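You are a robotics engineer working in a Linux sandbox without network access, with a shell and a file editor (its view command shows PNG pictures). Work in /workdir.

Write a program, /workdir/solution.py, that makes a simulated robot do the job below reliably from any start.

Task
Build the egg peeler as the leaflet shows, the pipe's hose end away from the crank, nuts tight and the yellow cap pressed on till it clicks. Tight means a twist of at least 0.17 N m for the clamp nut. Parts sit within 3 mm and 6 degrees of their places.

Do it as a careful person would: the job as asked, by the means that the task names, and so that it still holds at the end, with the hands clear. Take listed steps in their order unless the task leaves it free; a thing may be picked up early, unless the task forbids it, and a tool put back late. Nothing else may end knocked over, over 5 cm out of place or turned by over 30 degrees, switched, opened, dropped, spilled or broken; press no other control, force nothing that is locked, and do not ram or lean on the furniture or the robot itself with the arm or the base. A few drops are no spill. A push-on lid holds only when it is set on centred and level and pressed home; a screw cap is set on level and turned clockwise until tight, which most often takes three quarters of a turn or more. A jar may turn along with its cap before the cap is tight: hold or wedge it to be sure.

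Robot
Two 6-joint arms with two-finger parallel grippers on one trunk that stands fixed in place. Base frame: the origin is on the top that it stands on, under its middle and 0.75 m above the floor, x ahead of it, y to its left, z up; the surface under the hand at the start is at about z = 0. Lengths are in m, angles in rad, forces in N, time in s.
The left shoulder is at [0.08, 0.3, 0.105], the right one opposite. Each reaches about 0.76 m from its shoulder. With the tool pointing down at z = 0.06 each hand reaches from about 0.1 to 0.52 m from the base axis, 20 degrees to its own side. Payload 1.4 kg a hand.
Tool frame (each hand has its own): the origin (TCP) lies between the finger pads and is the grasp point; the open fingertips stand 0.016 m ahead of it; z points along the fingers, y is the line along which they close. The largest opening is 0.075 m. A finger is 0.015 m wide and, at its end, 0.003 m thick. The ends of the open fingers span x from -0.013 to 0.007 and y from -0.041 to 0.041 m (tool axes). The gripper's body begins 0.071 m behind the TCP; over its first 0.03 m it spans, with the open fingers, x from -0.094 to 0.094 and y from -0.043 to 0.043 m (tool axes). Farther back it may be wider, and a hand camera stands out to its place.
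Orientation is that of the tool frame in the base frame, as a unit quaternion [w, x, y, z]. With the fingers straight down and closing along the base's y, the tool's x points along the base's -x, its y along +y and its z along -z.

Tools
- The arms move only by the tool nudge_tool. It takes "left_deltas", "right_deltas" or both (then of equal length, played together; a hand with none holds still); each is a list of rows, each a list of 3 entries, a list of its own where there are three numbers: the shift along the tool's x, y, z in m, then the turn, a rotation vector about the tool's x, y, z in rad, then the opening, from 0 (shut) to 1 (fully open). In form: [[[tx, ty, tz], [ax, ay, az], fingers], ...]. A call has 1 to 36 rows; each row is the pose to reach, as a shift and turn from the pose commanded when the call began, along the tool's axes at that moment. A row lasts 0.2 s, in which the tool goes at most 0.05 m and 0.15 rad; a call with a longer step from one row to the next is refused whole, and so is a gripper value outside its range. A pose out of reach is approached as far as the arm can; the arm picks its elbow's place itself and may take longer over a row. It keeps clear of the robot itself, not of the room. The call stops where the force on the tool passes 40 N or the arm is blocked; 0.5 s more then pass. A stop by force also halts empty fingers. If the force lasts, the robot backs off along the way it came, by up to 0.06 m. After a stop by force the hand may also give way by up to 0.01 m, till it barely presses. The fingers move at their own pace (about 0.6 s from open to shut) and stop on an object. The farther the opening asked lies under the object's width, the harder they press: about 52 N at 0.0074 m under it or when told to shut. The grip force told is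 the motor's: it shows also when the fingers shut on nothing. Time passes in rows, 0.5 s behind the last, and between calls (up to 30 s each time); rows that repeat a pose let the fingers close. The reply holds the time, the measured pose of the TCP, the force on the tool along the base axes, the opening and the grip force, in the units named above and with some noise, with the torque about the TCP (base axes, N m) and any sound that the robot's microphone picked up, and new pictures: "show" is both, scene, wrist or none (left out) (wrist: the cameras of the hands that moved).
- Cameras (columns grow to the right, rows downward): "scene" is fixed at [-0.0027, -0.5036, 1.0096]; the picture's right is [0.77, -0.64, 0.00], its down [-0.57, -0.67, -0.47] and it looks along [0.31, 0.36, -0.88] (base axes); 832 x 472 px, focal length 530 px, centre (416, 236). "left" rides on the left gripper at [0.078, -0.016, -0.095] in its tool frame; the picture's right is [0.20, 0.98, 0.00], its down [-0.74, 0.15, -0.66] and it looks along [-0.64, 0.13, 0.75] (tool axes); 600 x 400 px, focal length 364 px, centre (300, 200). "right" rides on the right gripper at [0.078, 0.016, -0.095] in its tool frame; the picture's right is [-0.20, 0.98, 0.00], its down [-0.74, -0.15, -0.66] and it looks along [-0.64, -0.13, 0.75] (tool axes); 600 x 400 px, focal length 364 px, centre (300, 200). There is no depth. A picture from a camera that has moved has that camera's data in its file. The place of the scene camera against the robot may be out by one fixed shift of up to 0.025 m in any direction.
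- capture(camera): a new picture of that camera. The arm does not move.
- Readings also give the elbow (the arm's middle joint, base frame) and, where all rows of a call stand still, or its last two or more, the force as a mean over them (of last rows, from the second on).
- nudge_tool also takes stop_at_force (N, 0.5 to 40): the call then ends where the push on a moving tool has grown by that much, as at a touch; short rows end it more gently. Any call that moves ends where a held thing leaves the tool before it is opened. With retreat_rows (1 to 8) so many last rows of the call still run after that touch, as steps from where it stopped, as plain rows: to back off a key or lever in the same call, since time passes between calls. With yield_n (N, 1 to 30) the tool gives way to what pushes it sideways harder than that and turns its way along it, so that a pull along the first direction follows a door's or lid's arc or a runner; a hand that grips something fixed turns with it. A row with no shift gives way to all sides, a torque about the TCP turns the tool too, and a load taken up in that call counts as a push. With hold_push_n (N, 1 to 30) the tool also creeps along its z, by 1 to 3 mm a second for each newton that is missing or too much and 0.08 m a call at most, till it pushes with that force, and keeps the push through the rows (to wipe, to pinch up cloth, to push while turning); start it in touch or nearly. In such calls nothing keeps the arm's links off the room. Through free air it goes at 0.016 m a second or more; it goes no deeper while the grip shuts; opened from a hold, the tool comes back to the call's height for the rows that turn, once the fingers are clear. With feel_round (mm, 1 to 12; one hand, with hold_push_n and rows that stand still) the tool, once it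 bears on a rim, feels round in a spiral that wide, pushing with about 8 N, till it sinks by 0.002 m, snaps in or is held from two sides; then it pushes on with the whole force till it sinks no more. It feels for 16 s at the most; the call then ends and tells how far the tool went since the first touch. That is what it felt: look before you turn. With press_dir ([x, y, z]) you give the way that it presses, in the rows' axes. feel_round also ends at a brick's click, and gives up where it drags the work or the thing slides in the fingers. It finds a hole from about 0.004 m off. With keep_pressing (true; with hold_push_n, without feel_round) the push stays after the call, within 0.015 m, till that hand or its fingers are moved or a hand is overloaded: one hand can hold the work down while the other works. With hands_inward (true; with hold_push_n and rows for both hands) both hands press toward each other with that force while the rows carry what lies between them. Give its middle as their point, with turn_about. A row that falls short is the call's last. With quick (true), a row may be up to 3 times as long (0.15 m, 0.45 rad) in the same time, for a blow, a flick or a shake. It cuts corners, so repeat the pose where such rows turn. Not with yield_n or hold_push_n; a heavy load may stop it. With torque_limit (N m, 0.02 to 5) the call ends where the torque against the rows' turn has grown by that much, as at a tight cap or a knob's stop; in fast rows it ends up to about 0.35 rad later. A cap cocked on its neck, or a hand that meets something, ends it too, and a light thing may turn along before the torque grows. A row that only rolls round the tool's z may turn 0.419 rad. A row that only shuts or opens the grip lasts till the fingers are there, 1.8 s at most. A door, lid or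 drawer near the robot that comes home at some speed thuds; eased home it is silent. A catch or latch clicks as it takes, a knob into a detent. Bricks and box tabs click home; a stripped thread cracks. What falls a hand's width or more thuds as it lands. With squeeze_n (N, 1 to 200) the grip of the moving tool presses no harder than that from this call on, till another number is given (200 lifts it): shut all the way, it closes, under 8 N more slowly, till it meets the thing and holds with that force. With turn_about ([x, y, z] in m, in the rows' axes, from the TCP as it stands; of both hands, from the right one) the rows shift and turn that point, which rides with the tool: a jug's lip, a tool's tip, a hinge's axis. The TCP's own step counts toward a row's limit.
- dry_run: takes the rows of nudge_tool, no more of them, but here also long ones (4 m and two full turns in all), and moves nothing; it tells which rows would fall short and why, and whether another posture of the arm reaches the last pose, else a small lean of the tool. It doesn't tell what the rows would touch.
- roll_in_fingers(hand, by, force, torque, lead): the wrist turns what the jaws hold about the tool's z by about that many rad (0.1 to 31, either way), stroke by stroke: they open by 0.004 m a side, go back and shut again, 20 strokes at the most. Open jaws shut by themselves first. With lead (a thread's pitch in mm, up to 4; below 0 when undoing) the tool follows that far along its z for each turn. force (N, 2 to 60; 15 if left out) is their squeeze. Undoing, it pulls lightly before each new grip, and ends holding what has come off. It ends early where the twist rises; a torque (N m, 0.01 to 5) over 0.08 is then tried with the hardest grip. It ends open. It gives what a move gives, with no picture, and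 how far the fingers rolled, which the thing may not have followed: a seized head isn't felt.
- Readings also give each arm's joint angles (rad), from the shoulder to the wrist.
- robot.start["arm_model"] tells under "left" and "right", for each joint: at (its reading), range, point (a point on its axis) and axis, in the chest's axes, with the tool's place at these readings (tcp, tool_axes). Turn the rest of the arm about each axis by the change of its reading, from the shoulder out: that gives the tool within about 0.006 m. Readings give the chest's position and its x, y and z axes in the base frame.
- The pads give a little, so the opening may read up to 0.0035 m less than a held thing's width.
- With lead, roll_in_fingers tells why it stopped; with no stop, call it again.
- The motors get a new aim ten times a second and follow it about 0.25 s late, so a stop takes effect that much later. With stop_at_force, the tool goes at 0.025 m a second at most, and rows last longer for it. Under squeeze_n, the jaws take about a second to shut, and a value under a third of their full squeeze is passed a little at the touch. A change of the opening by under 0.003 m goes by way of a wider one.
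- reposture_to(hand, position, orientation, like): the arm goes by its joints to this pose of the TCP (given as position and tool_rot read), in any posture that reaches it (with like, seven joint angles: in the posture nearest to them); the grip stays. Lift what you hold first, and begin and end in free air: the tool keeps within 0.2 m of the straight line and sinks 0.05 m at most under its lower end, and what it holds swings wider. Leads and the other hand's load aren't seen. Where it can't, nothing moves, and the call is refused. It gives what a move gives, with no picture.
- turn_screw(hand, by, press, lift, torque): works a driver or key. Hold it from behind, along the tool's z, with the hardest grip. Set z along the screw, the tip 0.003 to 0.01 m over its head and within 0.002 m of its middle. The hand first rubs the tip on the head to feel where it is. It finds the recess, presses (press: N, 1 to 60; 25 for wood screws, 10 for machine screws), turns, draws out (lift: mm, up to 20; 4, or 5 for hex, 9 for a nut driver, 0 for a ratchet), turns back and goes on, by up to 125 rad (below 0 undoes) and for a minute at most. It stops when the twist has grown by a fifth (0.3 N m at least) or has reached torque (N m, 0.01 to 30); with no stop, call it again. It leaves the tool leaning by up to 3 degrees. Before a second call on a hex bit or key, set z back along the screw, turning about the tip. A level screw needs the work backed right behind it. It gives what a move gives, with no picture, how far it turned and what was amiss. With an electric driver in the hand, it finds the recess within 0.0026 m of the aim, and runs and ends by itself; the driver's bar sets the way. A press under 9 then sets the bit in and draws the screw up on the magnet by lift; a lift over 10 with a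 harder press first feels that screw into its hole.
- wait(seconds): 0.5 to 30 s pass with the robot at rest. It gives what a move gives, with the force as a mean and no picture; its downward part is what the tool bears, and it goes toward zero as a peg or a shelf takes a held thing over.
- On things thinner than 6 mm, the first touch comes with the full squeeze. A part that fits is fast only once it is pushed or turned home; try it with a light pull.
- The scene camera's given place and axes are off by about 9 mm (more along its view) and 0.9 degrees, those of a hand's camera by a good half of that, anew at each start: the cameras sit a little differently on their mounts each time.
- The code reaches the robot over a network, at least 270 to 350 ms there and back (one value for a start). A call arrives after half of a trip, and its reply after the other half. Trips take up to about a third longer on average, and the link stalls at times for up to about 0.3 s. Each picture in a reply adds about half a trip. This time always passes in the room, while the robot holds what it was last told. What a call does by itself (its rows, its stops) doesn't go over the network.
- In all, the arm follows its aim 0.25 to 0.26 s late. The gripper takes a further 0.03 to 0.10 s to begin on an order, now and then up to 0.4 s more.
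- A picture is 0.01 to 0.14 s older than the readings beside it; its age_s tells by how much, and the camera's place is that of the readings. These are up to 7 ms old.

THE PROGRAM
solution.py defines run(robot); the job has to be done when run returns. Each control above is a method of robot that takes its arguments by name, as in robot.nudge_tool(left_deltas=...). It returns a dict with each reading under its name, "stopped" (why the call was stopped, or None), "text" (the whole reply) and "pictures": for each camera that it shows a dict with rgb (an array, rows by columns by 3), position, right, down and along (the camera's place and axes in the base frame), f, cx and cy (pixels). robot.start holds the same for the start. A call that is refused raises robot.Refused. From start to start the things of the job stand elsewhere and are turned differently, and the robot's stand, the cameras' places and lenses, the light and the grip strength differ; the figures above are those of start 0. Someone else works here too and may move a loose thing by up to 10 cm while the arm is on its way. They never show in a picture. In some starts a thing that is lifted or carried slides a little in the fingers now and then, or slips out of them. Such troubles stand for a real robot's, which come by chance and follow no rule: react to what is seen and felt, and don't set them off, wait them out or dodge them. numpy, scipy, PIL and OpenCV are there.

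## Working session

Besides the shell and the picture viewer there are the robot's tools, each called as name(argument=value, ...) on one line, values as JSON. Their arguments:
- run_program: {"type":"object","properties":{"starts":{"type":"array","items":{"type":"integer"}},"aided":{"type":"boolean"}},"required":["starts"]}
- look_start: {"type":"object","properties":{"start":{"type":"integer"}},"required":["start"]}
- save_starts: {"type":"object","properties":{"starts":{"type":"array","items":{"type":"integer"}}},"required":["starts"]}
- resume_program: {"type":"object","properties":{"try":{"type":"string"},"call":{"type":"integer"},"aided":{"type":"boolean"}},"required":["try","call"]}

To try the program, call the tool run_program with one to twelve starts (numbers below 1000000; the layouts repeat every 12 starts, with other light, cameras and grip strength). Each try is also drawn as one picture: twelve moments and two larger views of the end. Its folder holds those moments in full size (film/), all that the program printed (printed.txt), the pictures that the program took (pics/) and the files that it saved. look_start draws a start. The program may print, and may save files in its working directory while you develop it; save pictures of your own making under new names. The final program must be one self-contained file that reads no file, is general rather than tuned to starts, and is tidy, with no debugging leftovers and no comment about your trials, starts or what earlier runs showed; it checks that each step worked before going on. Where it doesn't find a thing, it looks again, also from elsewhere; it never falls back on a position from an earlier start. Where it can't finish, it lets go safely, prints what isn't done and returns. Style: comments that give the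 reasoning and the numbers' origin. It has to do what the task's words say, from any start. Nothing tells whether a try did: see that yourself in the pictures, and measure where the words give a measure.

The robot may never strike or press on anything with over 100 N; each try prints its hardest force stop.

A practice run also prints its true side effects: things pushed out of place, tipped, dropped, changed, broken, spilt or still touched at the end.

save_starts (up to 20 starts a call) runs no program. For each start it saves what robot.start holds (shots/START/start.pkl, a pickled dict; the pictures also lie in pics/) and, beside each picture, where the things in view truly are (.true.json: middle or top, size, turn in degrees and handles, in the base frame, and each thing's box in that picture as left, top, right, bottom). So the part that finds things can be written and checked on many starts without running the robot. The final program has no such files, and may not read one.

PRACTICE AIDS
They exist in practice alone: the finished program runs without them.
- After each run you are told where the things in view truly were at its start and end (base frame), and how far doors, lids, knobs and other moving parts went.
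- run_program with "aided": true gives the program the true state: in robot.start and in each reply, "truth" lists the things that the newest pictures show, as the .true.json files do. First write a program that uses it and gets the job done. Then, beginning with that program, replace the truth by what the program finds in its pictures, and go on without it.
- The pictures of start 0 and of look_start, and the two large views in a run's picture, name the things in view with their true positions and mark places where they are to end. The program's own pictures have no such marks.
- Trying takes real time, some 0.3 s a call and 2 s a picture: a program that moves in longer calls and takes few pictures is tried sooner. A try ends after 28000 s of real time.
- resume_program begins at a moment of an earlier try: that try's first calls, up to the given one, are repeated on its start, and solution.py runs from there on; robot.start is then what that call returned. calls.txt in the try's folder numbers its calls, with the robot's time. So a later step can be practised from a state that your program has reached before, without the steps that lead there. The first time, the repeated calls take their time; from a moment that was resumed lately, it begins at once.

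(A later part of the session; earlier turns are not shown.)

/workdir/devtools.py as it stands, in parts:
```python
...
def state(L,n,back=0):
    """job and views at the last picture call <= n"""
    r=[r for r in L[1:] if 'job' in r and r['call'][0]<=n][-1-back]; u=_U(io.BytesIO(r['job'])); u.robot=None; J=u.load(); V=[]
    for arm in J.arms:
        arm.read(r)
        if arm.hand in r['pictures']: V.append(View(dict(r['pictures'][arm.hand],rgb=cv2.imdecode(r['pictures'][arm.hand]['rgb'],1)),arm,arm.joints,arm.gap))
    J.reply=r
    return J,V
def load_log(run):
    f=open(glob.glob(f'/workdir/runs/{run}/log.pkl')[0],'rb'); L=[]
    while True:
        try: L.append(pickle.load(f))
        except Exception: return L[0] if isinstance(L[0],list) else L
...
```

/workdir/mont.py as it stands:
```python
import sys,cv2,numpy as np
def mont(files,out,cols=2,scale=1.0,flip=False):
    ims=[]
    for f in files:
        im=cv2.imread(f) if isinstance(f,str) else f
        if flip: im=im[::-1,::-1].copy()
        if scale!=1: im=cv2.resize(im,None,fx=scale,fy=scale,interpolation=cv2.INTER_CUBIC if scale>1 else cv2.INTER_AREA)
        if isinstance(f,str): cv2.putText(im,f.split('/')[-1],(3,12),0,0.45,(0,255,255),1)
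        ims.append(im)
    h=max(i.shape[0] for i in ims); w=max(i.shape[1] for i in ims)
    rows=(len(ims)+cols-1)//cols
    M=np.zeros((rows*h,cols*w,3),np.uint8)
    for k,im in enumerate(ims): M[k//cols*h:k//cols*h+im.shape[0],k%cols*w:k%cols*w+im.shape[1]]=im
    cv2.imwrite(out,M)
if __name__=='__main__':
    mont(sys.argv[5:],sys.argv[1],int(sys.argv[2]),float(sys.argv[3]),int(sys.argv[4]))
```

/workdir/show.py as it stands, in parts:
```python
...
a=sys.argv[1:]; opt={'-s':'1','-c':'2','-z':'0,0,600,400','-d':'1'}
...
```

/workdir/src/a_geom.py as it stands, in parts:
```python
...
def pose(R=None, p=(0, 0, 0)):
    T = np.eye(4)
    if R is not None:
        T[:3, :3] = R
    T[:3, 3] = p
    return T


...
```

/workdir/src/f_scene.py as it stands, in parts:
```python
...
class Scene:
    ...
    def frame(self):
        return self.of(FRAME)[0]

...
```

View /workdir/v/a.png

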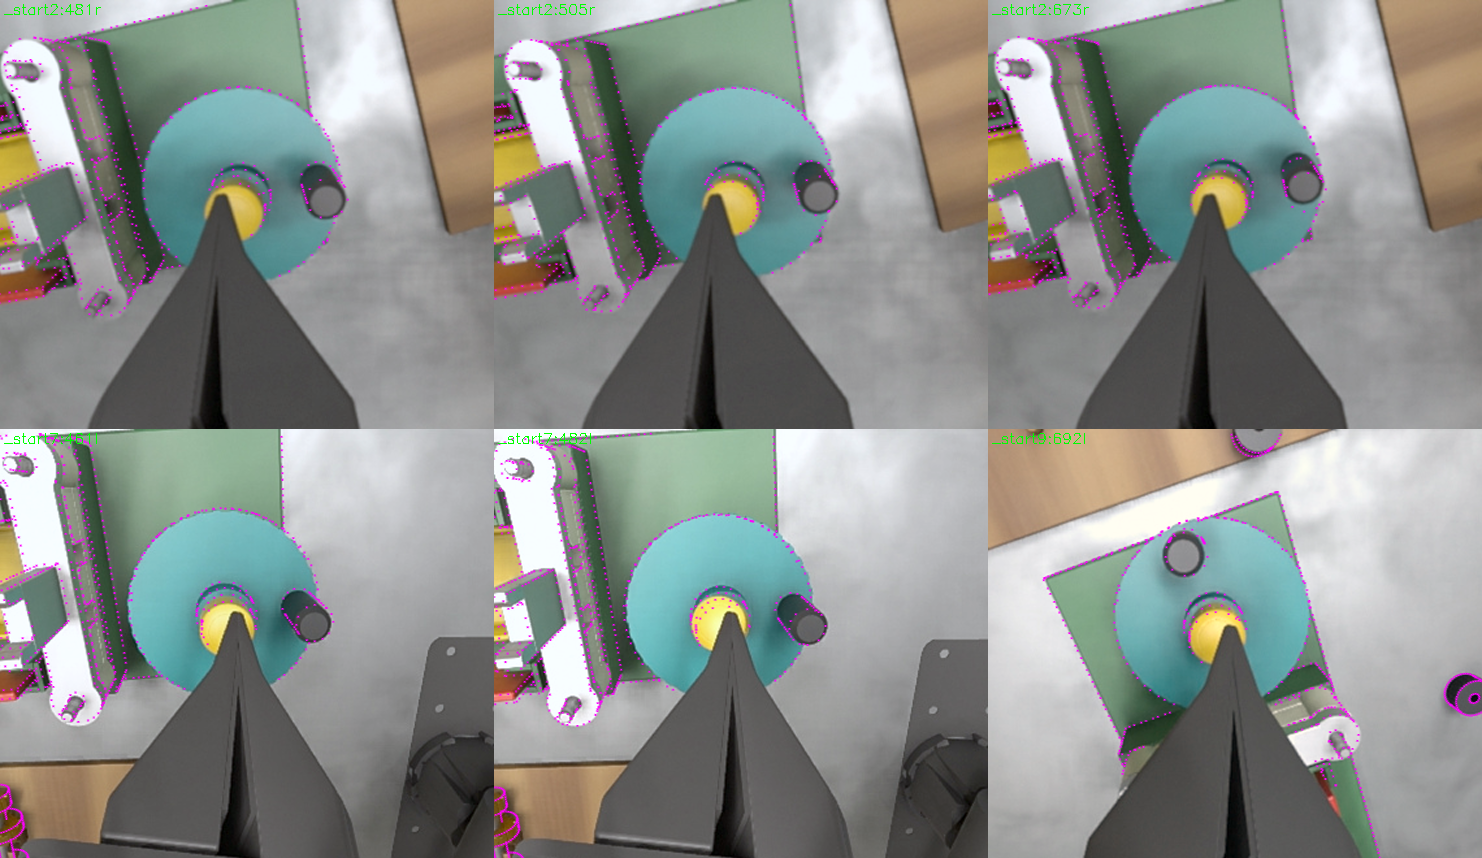

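```bash
cd /workdir; cat > t45.py <<'E'
from devtools import *
import re
for run in ('026_start2','026_start7','026_start9'):
    L=load_log(run); on=False
    for l in open(f'runs/{run}/notes.txt'):
        w=l.split()
        if len(w)<3: continue
        if w[2]=='PICK':
            on=w[4]=='guard'
            if on: J,_=state(L,int(w[0])); R=J.scene.frame.pose[:3,:3]; print(f'\n{run[-1]}:{w[0]} {w[5]}',*re.findall(r'\[[^]]*\]',l)[1:3],end=' ')
        elif on and w[2] in('off','down','wriggled'):
            x=np.array(re.findall(r'\[([^]]*)\]',l)[0].split(),float); a=np.r_[x[:3]@R,x[3:]@R]
            if w[2]!='wriggled': print(f'{w[2][0]}{w[0]}({a[0]:.1f} {a[1]:.1f} {a[2]:.0f}|{a[3]:.0f} {a[4]:.1f} {a[5]:.1f})',end=' ')
        elif on and w[2]=='load': print('L'+w[3][1:],end=' ')
E
python t45.py; python show.py -s 1.6 -c 3 -z 150,0,470,330 026_start2:180 226 285 026_start7:208 348 026_start9:305 && echo OK
```

```text
2:169 right [31.2 0.0 13.1] [-0.0 3.4 -9.4] L.76 L.74 o181(0.2 -0.5 -1|-0 -0.1 0.0) d183(-0.1 -0.2 20|-0 0.6 -0.0) L.84 d187(-0.1 0.7 20|0 0.1 0.4) L.74 d191(-0.8 0.7 20|0 0.9 0.3) L.85 L.80 L.84 o200(0.7 0.7 -0|0 0.0 0.1) d202(0.7 0.7 20|0 0.3 -0.0) L.74 d207(-0.8 1.2 -2|-0 0.1 -0.2) L.82 
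2:214 right [33.7 -0.0 15.9] [0.1 5.0 -8.7] L.75 L.81 o229(0.5 0.5 -1|-0 -0.3 -0.0) d231(0.1 0.4 21|0 0.2 0.1) L.83 d235(-0.9 0.6 22|1 0.7 0.1) L.79 d241(-2.2 1.9 -0|0 0.5 0.2) L.85 L.76 L.84 L.85 L.84 L.79 
2:273 right [33.7 -0.0 15.9] [0.1 4.9 -8.7] L.75 L.80 o287(-0.2 0.5 0|-0 0.1 0.0) d289(0.1 0.4 22|0 0.4 0.0) L.82 d293(-0.5 1.4 21|0 0.5 0.0) L.84 d297(-0.7 0.5 20|0 0.4 0.3) L.83 L.76 L.83 o308(0.8 -0.8 -2|-0 -0.3 0.1) d309(0.2 0.2 21|0 0.3 0.0) L.82 d313(-1.1 0.5 22|0 0.9 0.4) L.82 d317(-0.2 2.3 22|0 0.5 -0.1) L.83 L.76 L.82 o328(1.3 0.3 -2|-0 -0.4 0.0) d330(1.2 0.7 21|0 -0.1 -0.1) L.81 d334(-0.7 1.7 22|0 0.6 0.1) L.82 d338(-1.0 2.2 21|0 0.3 0.0) L.84 L.71 L.86 L.79 
2:357 left [-34.7 0.0 14.8] [-0.1 -6.6 -7.5] L.87 L.86 o372(0.3 0.5 0|0 0.3 -0.2) d377(0.1 0.5 -0|0 0.2 -0.2) L.81 
7:196 left [33.6 1.9 15.7] [2.4 -4.9 -8.4] L.68 L.69 o210(-0.2 0.1 -0|0 -0.1 0.0) L.81 o215(0.2 -0.4 -0|-0 -0.1 -0.1) d217(0.1 -1.0 19|0 0.1 -0.0) L.85 d221(-1.1 0.9 20|0 0.5 0.1) L.90 d225(-1.5 1.2 20|0 0.7 0.1) L.91 L.86 L.84 o233(0.1 -0.3 0|-0 0.0 0.0) d235(0.4 -0.1 19|0 0.4 -0.0) L.80 d241(-3.3 -0.0 1|-0 0.8 0.1) L.86 d245(-3.6 -0.4 -1|0 0.5 0.3) L.83 L.87 L.83 o253(0.4 -0.3 -1|-0 -0.5 -0.2) d255(0.3 1.1 19|0 0.2 -0.1) L.88 d261(-3.4 -0.6 2|-0 1.1 0.3) L.88 d265(-3.5 -0.7 -1|-0 0.6 0.5) L.84 L.85 L.88 L.88 
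7:284 left [2.7 0.0 13.6] [1.7 0.6 -9.8] L.90 L.96 o297(0.1 -0.0 1|0 0.1 0.1) d302(0.3 0.4 4|0 -0.0 -0.1) L.95 d306(0.9 1.2 4|0 0.7 -0.4) L.96 
7:314 right [0.5 0.0 14.4] [-0.9 3.1 -9.5] L.95 L.97 
7:336 left [2.7 0.0 13.6] [1.9 0.8 -9.8] L.93 L.94 o351(-0.3 1.0 -1|0 -0.1 0.1) d353(-0.5 0.9 19|0 0.3 -0.1) L.94 d357(-3.4 0.8 19|0 1.2 -0.1) L.96 d361(-4.2 0.5 19|0 1.5 -0.1) L.96 L.94 L.94 o369(-0.8 0.4 1|0 0.2 -0.2) d373(-0.6 -0.1 0|-0 0.4 0.0) L.94 
9:293 right [-17.2 0.0 13.1] [-0.0 3.4 -9.4] L.87 L.92 o308(-0.9 -0.7 0|-0 0.1 0.1) d309(-2.3 -0.0 25|-0 0.3 0.0) L.92 d318(-2.6 -0.4 3|-0 0.2 0.1) L.93 d322(-2.6 -1.0 1|-0 0.2 0.2) L.93 
9:329 right [-31.2 0.0 13.1] [0.0 3.5 -9.4] L.90 L.90 o346(-0.7 -0.4 0|-1 -0.3 -0.1) d351(-2.2 -0.6 -1|-1 -0.3 -0.1) L.91 OK
```

View /workdir/v/a.png

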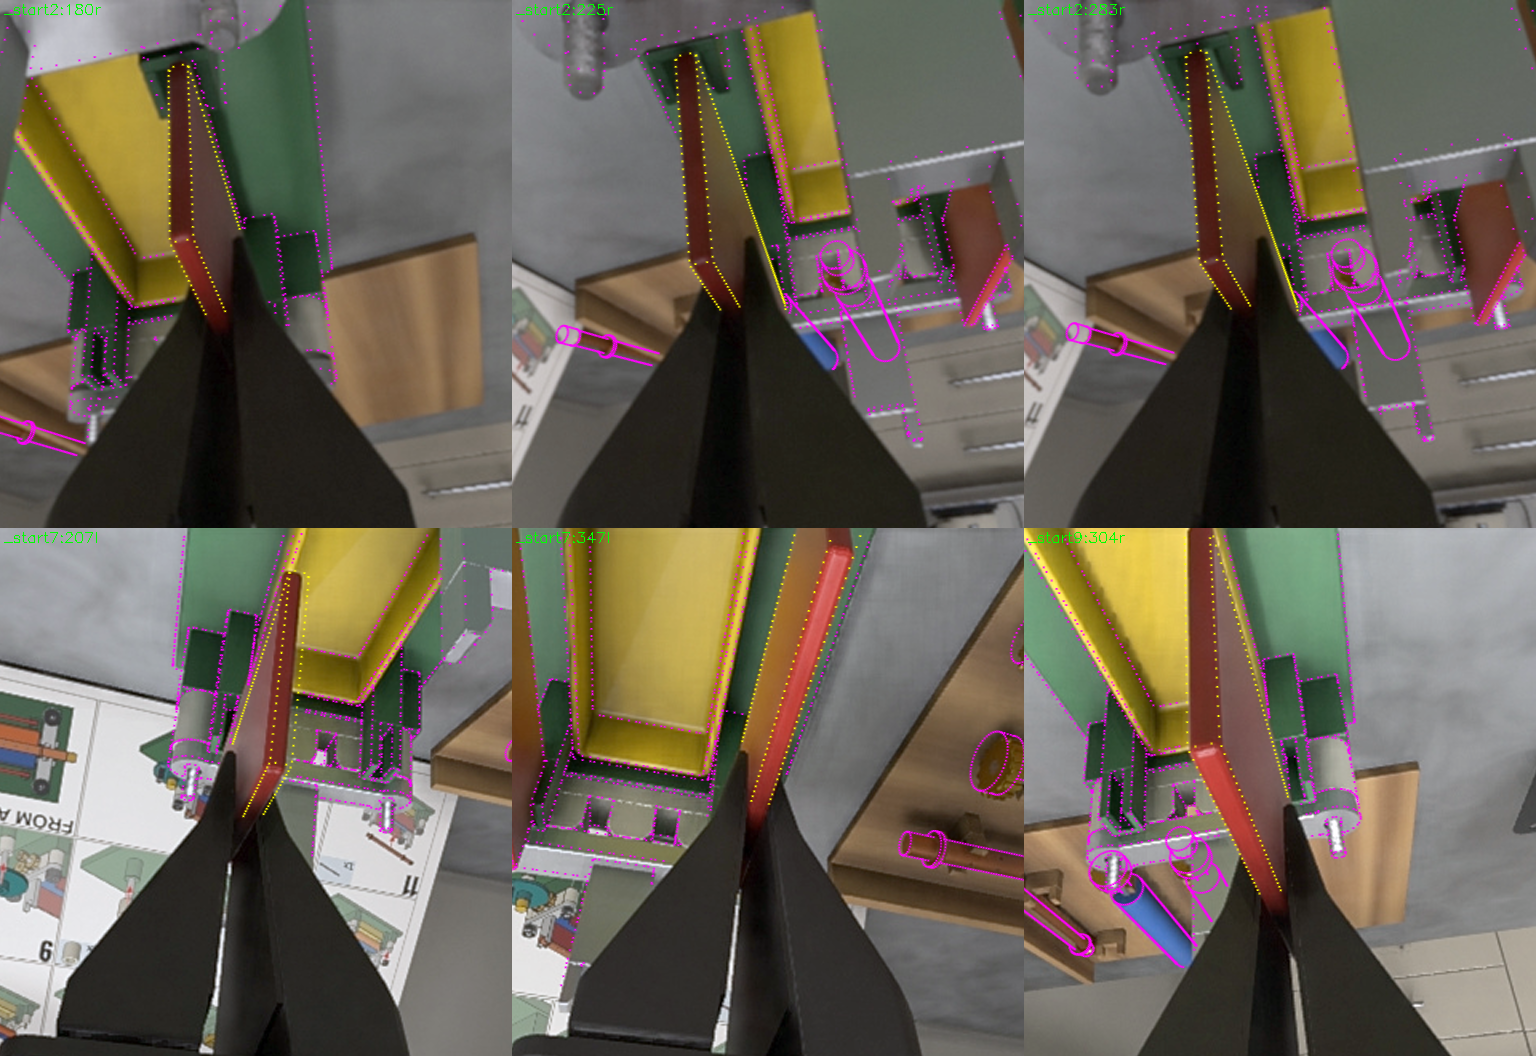

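```bash
cd /workdir; grep -h -B1 'settle' runs/026_start[29]/notes.txt | grep -v '^--' | grep -v 'frame\| load' | cut -c1-200; echo; awk '$1>=82 && $1<=135' runs/026_start0/notes.txt | cut -c1-170
```

```text
415 973  see crank wheel right 0.67 1.00 [-0.2 0.1 -0.1 0.1 0.1 0.3]
421 983    settle [-0.3 -0.9 -12.2 -0.4 1.0 0.2] [-3.1 8.6 9.6 13.4 -1.2 10.9] [-0.6 -0.1 8.3] [-0.4 1.1 -0.1] 
427 994  see crank wheel right 0.68 1.00 [-0.5 0.0 0.4 0.1 0.0 0.6]
431 1000    settle [-1.2 0.7 -6.4 -0.1 1.0 0.2] [-2.8 9.4 7.6 14.6 -1.2 4.7] [-0.8 -0.3 2.3] [0.5 -0.5 0.1] 
758 1721  see spray pipe left 0.81 0.74 [1.5 -0.9 -1.5 -0.8 -0.2 -0.2]
762 1728    settle [10.5 0.5 -5.4 -0.2 -2.1 -0.2] [1.9 9.0 8.8 11.8 -2.3 15.2] [-5.2 -1.3 2.4] [-0.3 0.8 0.1] 
830 2012  see spray pipe left 0.79 0.68 [0.4 0.5 -2.5 -0.8 -0.1 -0.0]
834 2018    settle [10.2 0.3 -0.7 -0.1 -2.2 -0.2] [1.5 8.5 9.9 10.8 -2.2 15.3] [-1.7 -0.9 1.5] [-0.3 0.9 -0.2] 
157 435  see bearing clamp left 0.58 0.79 [0.4 -1.3 -0.4 0.6 -0.2 -0.8]
158 437    settle [-0.8 -0.8 -4.0 0.2 0.0 -0.4] [-13.7 4.6 15.9 4.0 4.5 5.6] [-0.1 0.7 -0.3] [0.1 -0.3 -0.2] out of reach
166 452    !  stopped in row 3 (left hand): the arm was blocked (arm near the robot's body); the commanded pose is now the measured one
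166 452    settle [3.9 10.3 -16.5 2.9 -0.7 0.0] [-14.0 7.0 11.0 9.2 0.4 -8.8] [1.1 0.5 -0.3] [-0.1 0.0 0.2] stopped in row 3 (left hand): the arm was blocked (arm near the robot's body); the command
177 494  see bearing clamp left 0.57 1.00 [0.5 -1.2 -0.6 -1.2 1.9 -0.1]
181 500    settle [-0.3 -0.0 -17.5 -0.3 0.1 -0.2] [-13.4 7.9 10.3 9.9 5.7 7.4] [0.6 -0.6 0.3] [0.2 0.2 0.1] out of reach
189 516    !  stopped in row 3 (left hand): the arm was blocked (arm near the robot's body); the commanded pose is now the measured one
189 516    settle [-2.7 0.4 -10.3 0.2 0.0 -0.4] [-13.0 6.7 12.5 8.0 3.2 -8.5] [0.2 0.8 -0.4] [-0.4 -0.1 -0.1] stopped in row 3 (left hand): the arm was blocked (arm near the robot's body); the command
203 567  see bearing clamp left 0.66 0.71 [-0.3 -1.7 0.8 -1.5 0.2 0.6]
204 569    settle [0.7 0.2 -7.6 -0.8 0.3 0.4] [-14.2 3.1 19.0 -0.2 2.6 4.2] [-0.2 -1.3 1.6] [0.2 0.2 -0.1] out of reach
226 668    !  stopped in row 3 (left hand): the arm was blocked (hand on something outside); the commanded pose is now the measured one
226 668    settle [0.6 6.1 -14.1 3.5 -1.5 -0.1] [-13.0 9.9 6.4 13.0 3.5 -8.2] [0.2 -0.7 -0.1] [-0.2 0.1 -0.1] stopped in row 3 (left hand): the arm was blocked (hand on something outside); the command
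233 685  see bearing clamp left 0.57 1.00 [-1.4 -0.5 0.8 0.1 -0.8 0.6]
234 687    settle [-3.4 -0.6 -8.6 0.1 -1.1 0.7] [-13.9 5.9 13.2 7.0 3.7 6.1] [0.3 -0.2 -0.2] [-0.3 -0.1 -0.2] out of reach
412 1062  see crank wheel right 0.73 1.00 [-0.1 -0.7 -0.2 0.0 -0.1 -0.8]
416 1068    settle [1.6 -2.8 -9.4 -1.3 0.2 0.0] [0.7 8.8 9.0 13.8 -1.8 16.7] [-0.8 -0.4 4.8] [0.2 1.0 -0.1] 
422 1080  see crank wheel right 0.70 0.98 [0.4 -1.3 -0.6 0.1 0.0 -0.1]
431 1094    settle [0.0 -1.4 -3.3 -0.3 -0.0 0.1] [0.9 9.8 8.0 12.4 -1.8 6.9] [0.9 0.1 1.5] [-0.4 0.3 0.2] 
556 1368  see crank wheel right 0.72 1.00 [-0.0 0.2 -0.2 -0.1 0.0 -0.2]
560 1375    settle [-1.4 -1.7 -10.8 -0.5 1.2 0.1] [5.1 1.8 18.8 10.9 0.2 -7.5] [-1.6 -0.1 10.6] [0.3 -1.9 0.2] 

84 268   frame 0.65 0.48 [0.5 0.3 -0.2 0.1 0.1 0.0]
84 268  seated bearing block 0.64 0.64 [-0.6 -0.1 0.5 -0.2 0.6 -0.0]
85 272 TROUBLE a move was cut short: out of reach
86 275 TROUBLE a move was cut short: out of reach
90 290  see bearing block right 0.61 0.95 [-1.6 -0.4 -3.4 -1.2 0.8 0.2]
90 290 PICK bearing block right 9.42 [243.5 201.7 15.3] [0.0 2.0 12.0] [0.1 1.6 -9.9] [200.0 -40.0 13.0]
92 294  see bearing block right 0.64 0.98 [0.7 -0.2 -0.4 0.1 -0.3 -0.1]
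96 301  gap 17.30 17.90 off [0.8 0.3 1.9 -0.0 -0.1 -0.0]
100 314   load 0.69 0.64 [-0.0 0.8 -1.4 -0.3 0.0 -0.0]
102 317   load 0.71 0.65 [0.0 0.1 -0.1 0.0 -0.1 -0.1]
105 322 SET bearing block [200.0 -40.0 13.0] [-0.0 1.2 -0.7 0.1 0.2 -0.1] 
111 343  see bearing block left 0.78 0.10 [0.1 4.4 0.0 -0.6 0.0 -0.5]
111 343 PICK bearing block left 9.03 [200.1 -35.6 13.0] [0.0 -2.0 8.0] [-0.0 -0.1 -10.0] [60.0 600.0 13.0]
113 348  see bearing block left 0.61 0.84 [1.7 0.1 -0.0 0.7 -0.2 0.6]
117 355  gap 17.20 17.90 off [-0.2 0.6 -0.4 -0.0 0.1 0.1]
121 369   load 0.62 0.50 [0.3 0.5 -0.4 0.2 0.3 0.2]
123 372   load 0.64 0.50 [0.0 0.1 0.1 -0.1 0.0 -0.0]
126 377 SET bearing block [60.0 600.0 13.0] [-0.2 1.2 0.5 0.2 -0.1 0.0] 
128 380    ! thud, thud 
131 387  see bearing block left 0.35 0.07 [-1.0 -0.8 -6.3 -1.0 0.2 0.2]
131 387 PICK bearing block left 9.35 [59.0 599.2 6.7] [-0.0 -0.6 12.2] [-0.0 -1.9 -9.8] [60.0 600.0 13.0]
133 393  see bearing block left 0.03 0.84 [4.4 -4.9 -2.1 -0.1 1.3 -1.1]
133 393 TROUBLE the bearing block is not where it was
```

```bash
cd /workdir; ls; wc -l src/*.py
```

```text
__pycache__
cal3.pkl
crops.py
dev.py
dev2.py
devtools.py
dims.py
dims2.py
edit.py
fr.pkl
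fr2.pkl
kin.py
lay.py
lib.py
mock.py
mont.py
o1.txt
o2.txt
pics
runs
shots
show.py
solution.py
src
src_old1
src_old2
src_old3
start0
summ.py
t1.py
t10.py
t11.py
t12.py
t13.py
t14.py
t15.py
t16.py
t17.py
t18.py
t19.py
t2.py
t20.py
t21.py
t22.py
t23.py
t24.py
t25.py
t26.py
t27.py
t28.py
t29.py
t3.py
t30.py
t31.py
t32.py
t33.py
t34.py
t35.py
t36.py
t37.py
t38.py
t39.py
t4.py
t40.py
t41.py
t42.py
t43.py
t44.py
t45.py
t5.py
t6.py
t7.py
t8.py
t9.py
v
vis0.py
   248 src/a_geom.py
   164 src/b_models.py
   349 src/c_vision.py
    71 src/d_kin.py
   153 src/e_arm.py
   224 src/f_scene.py
   153 src/g_reach.py
   192 src/h_motion.py
   249 src/i_survey.py
   277 src/j_hands.py
   241 src/k_fit.py
   117 src/l_job.py
  2438 total
```

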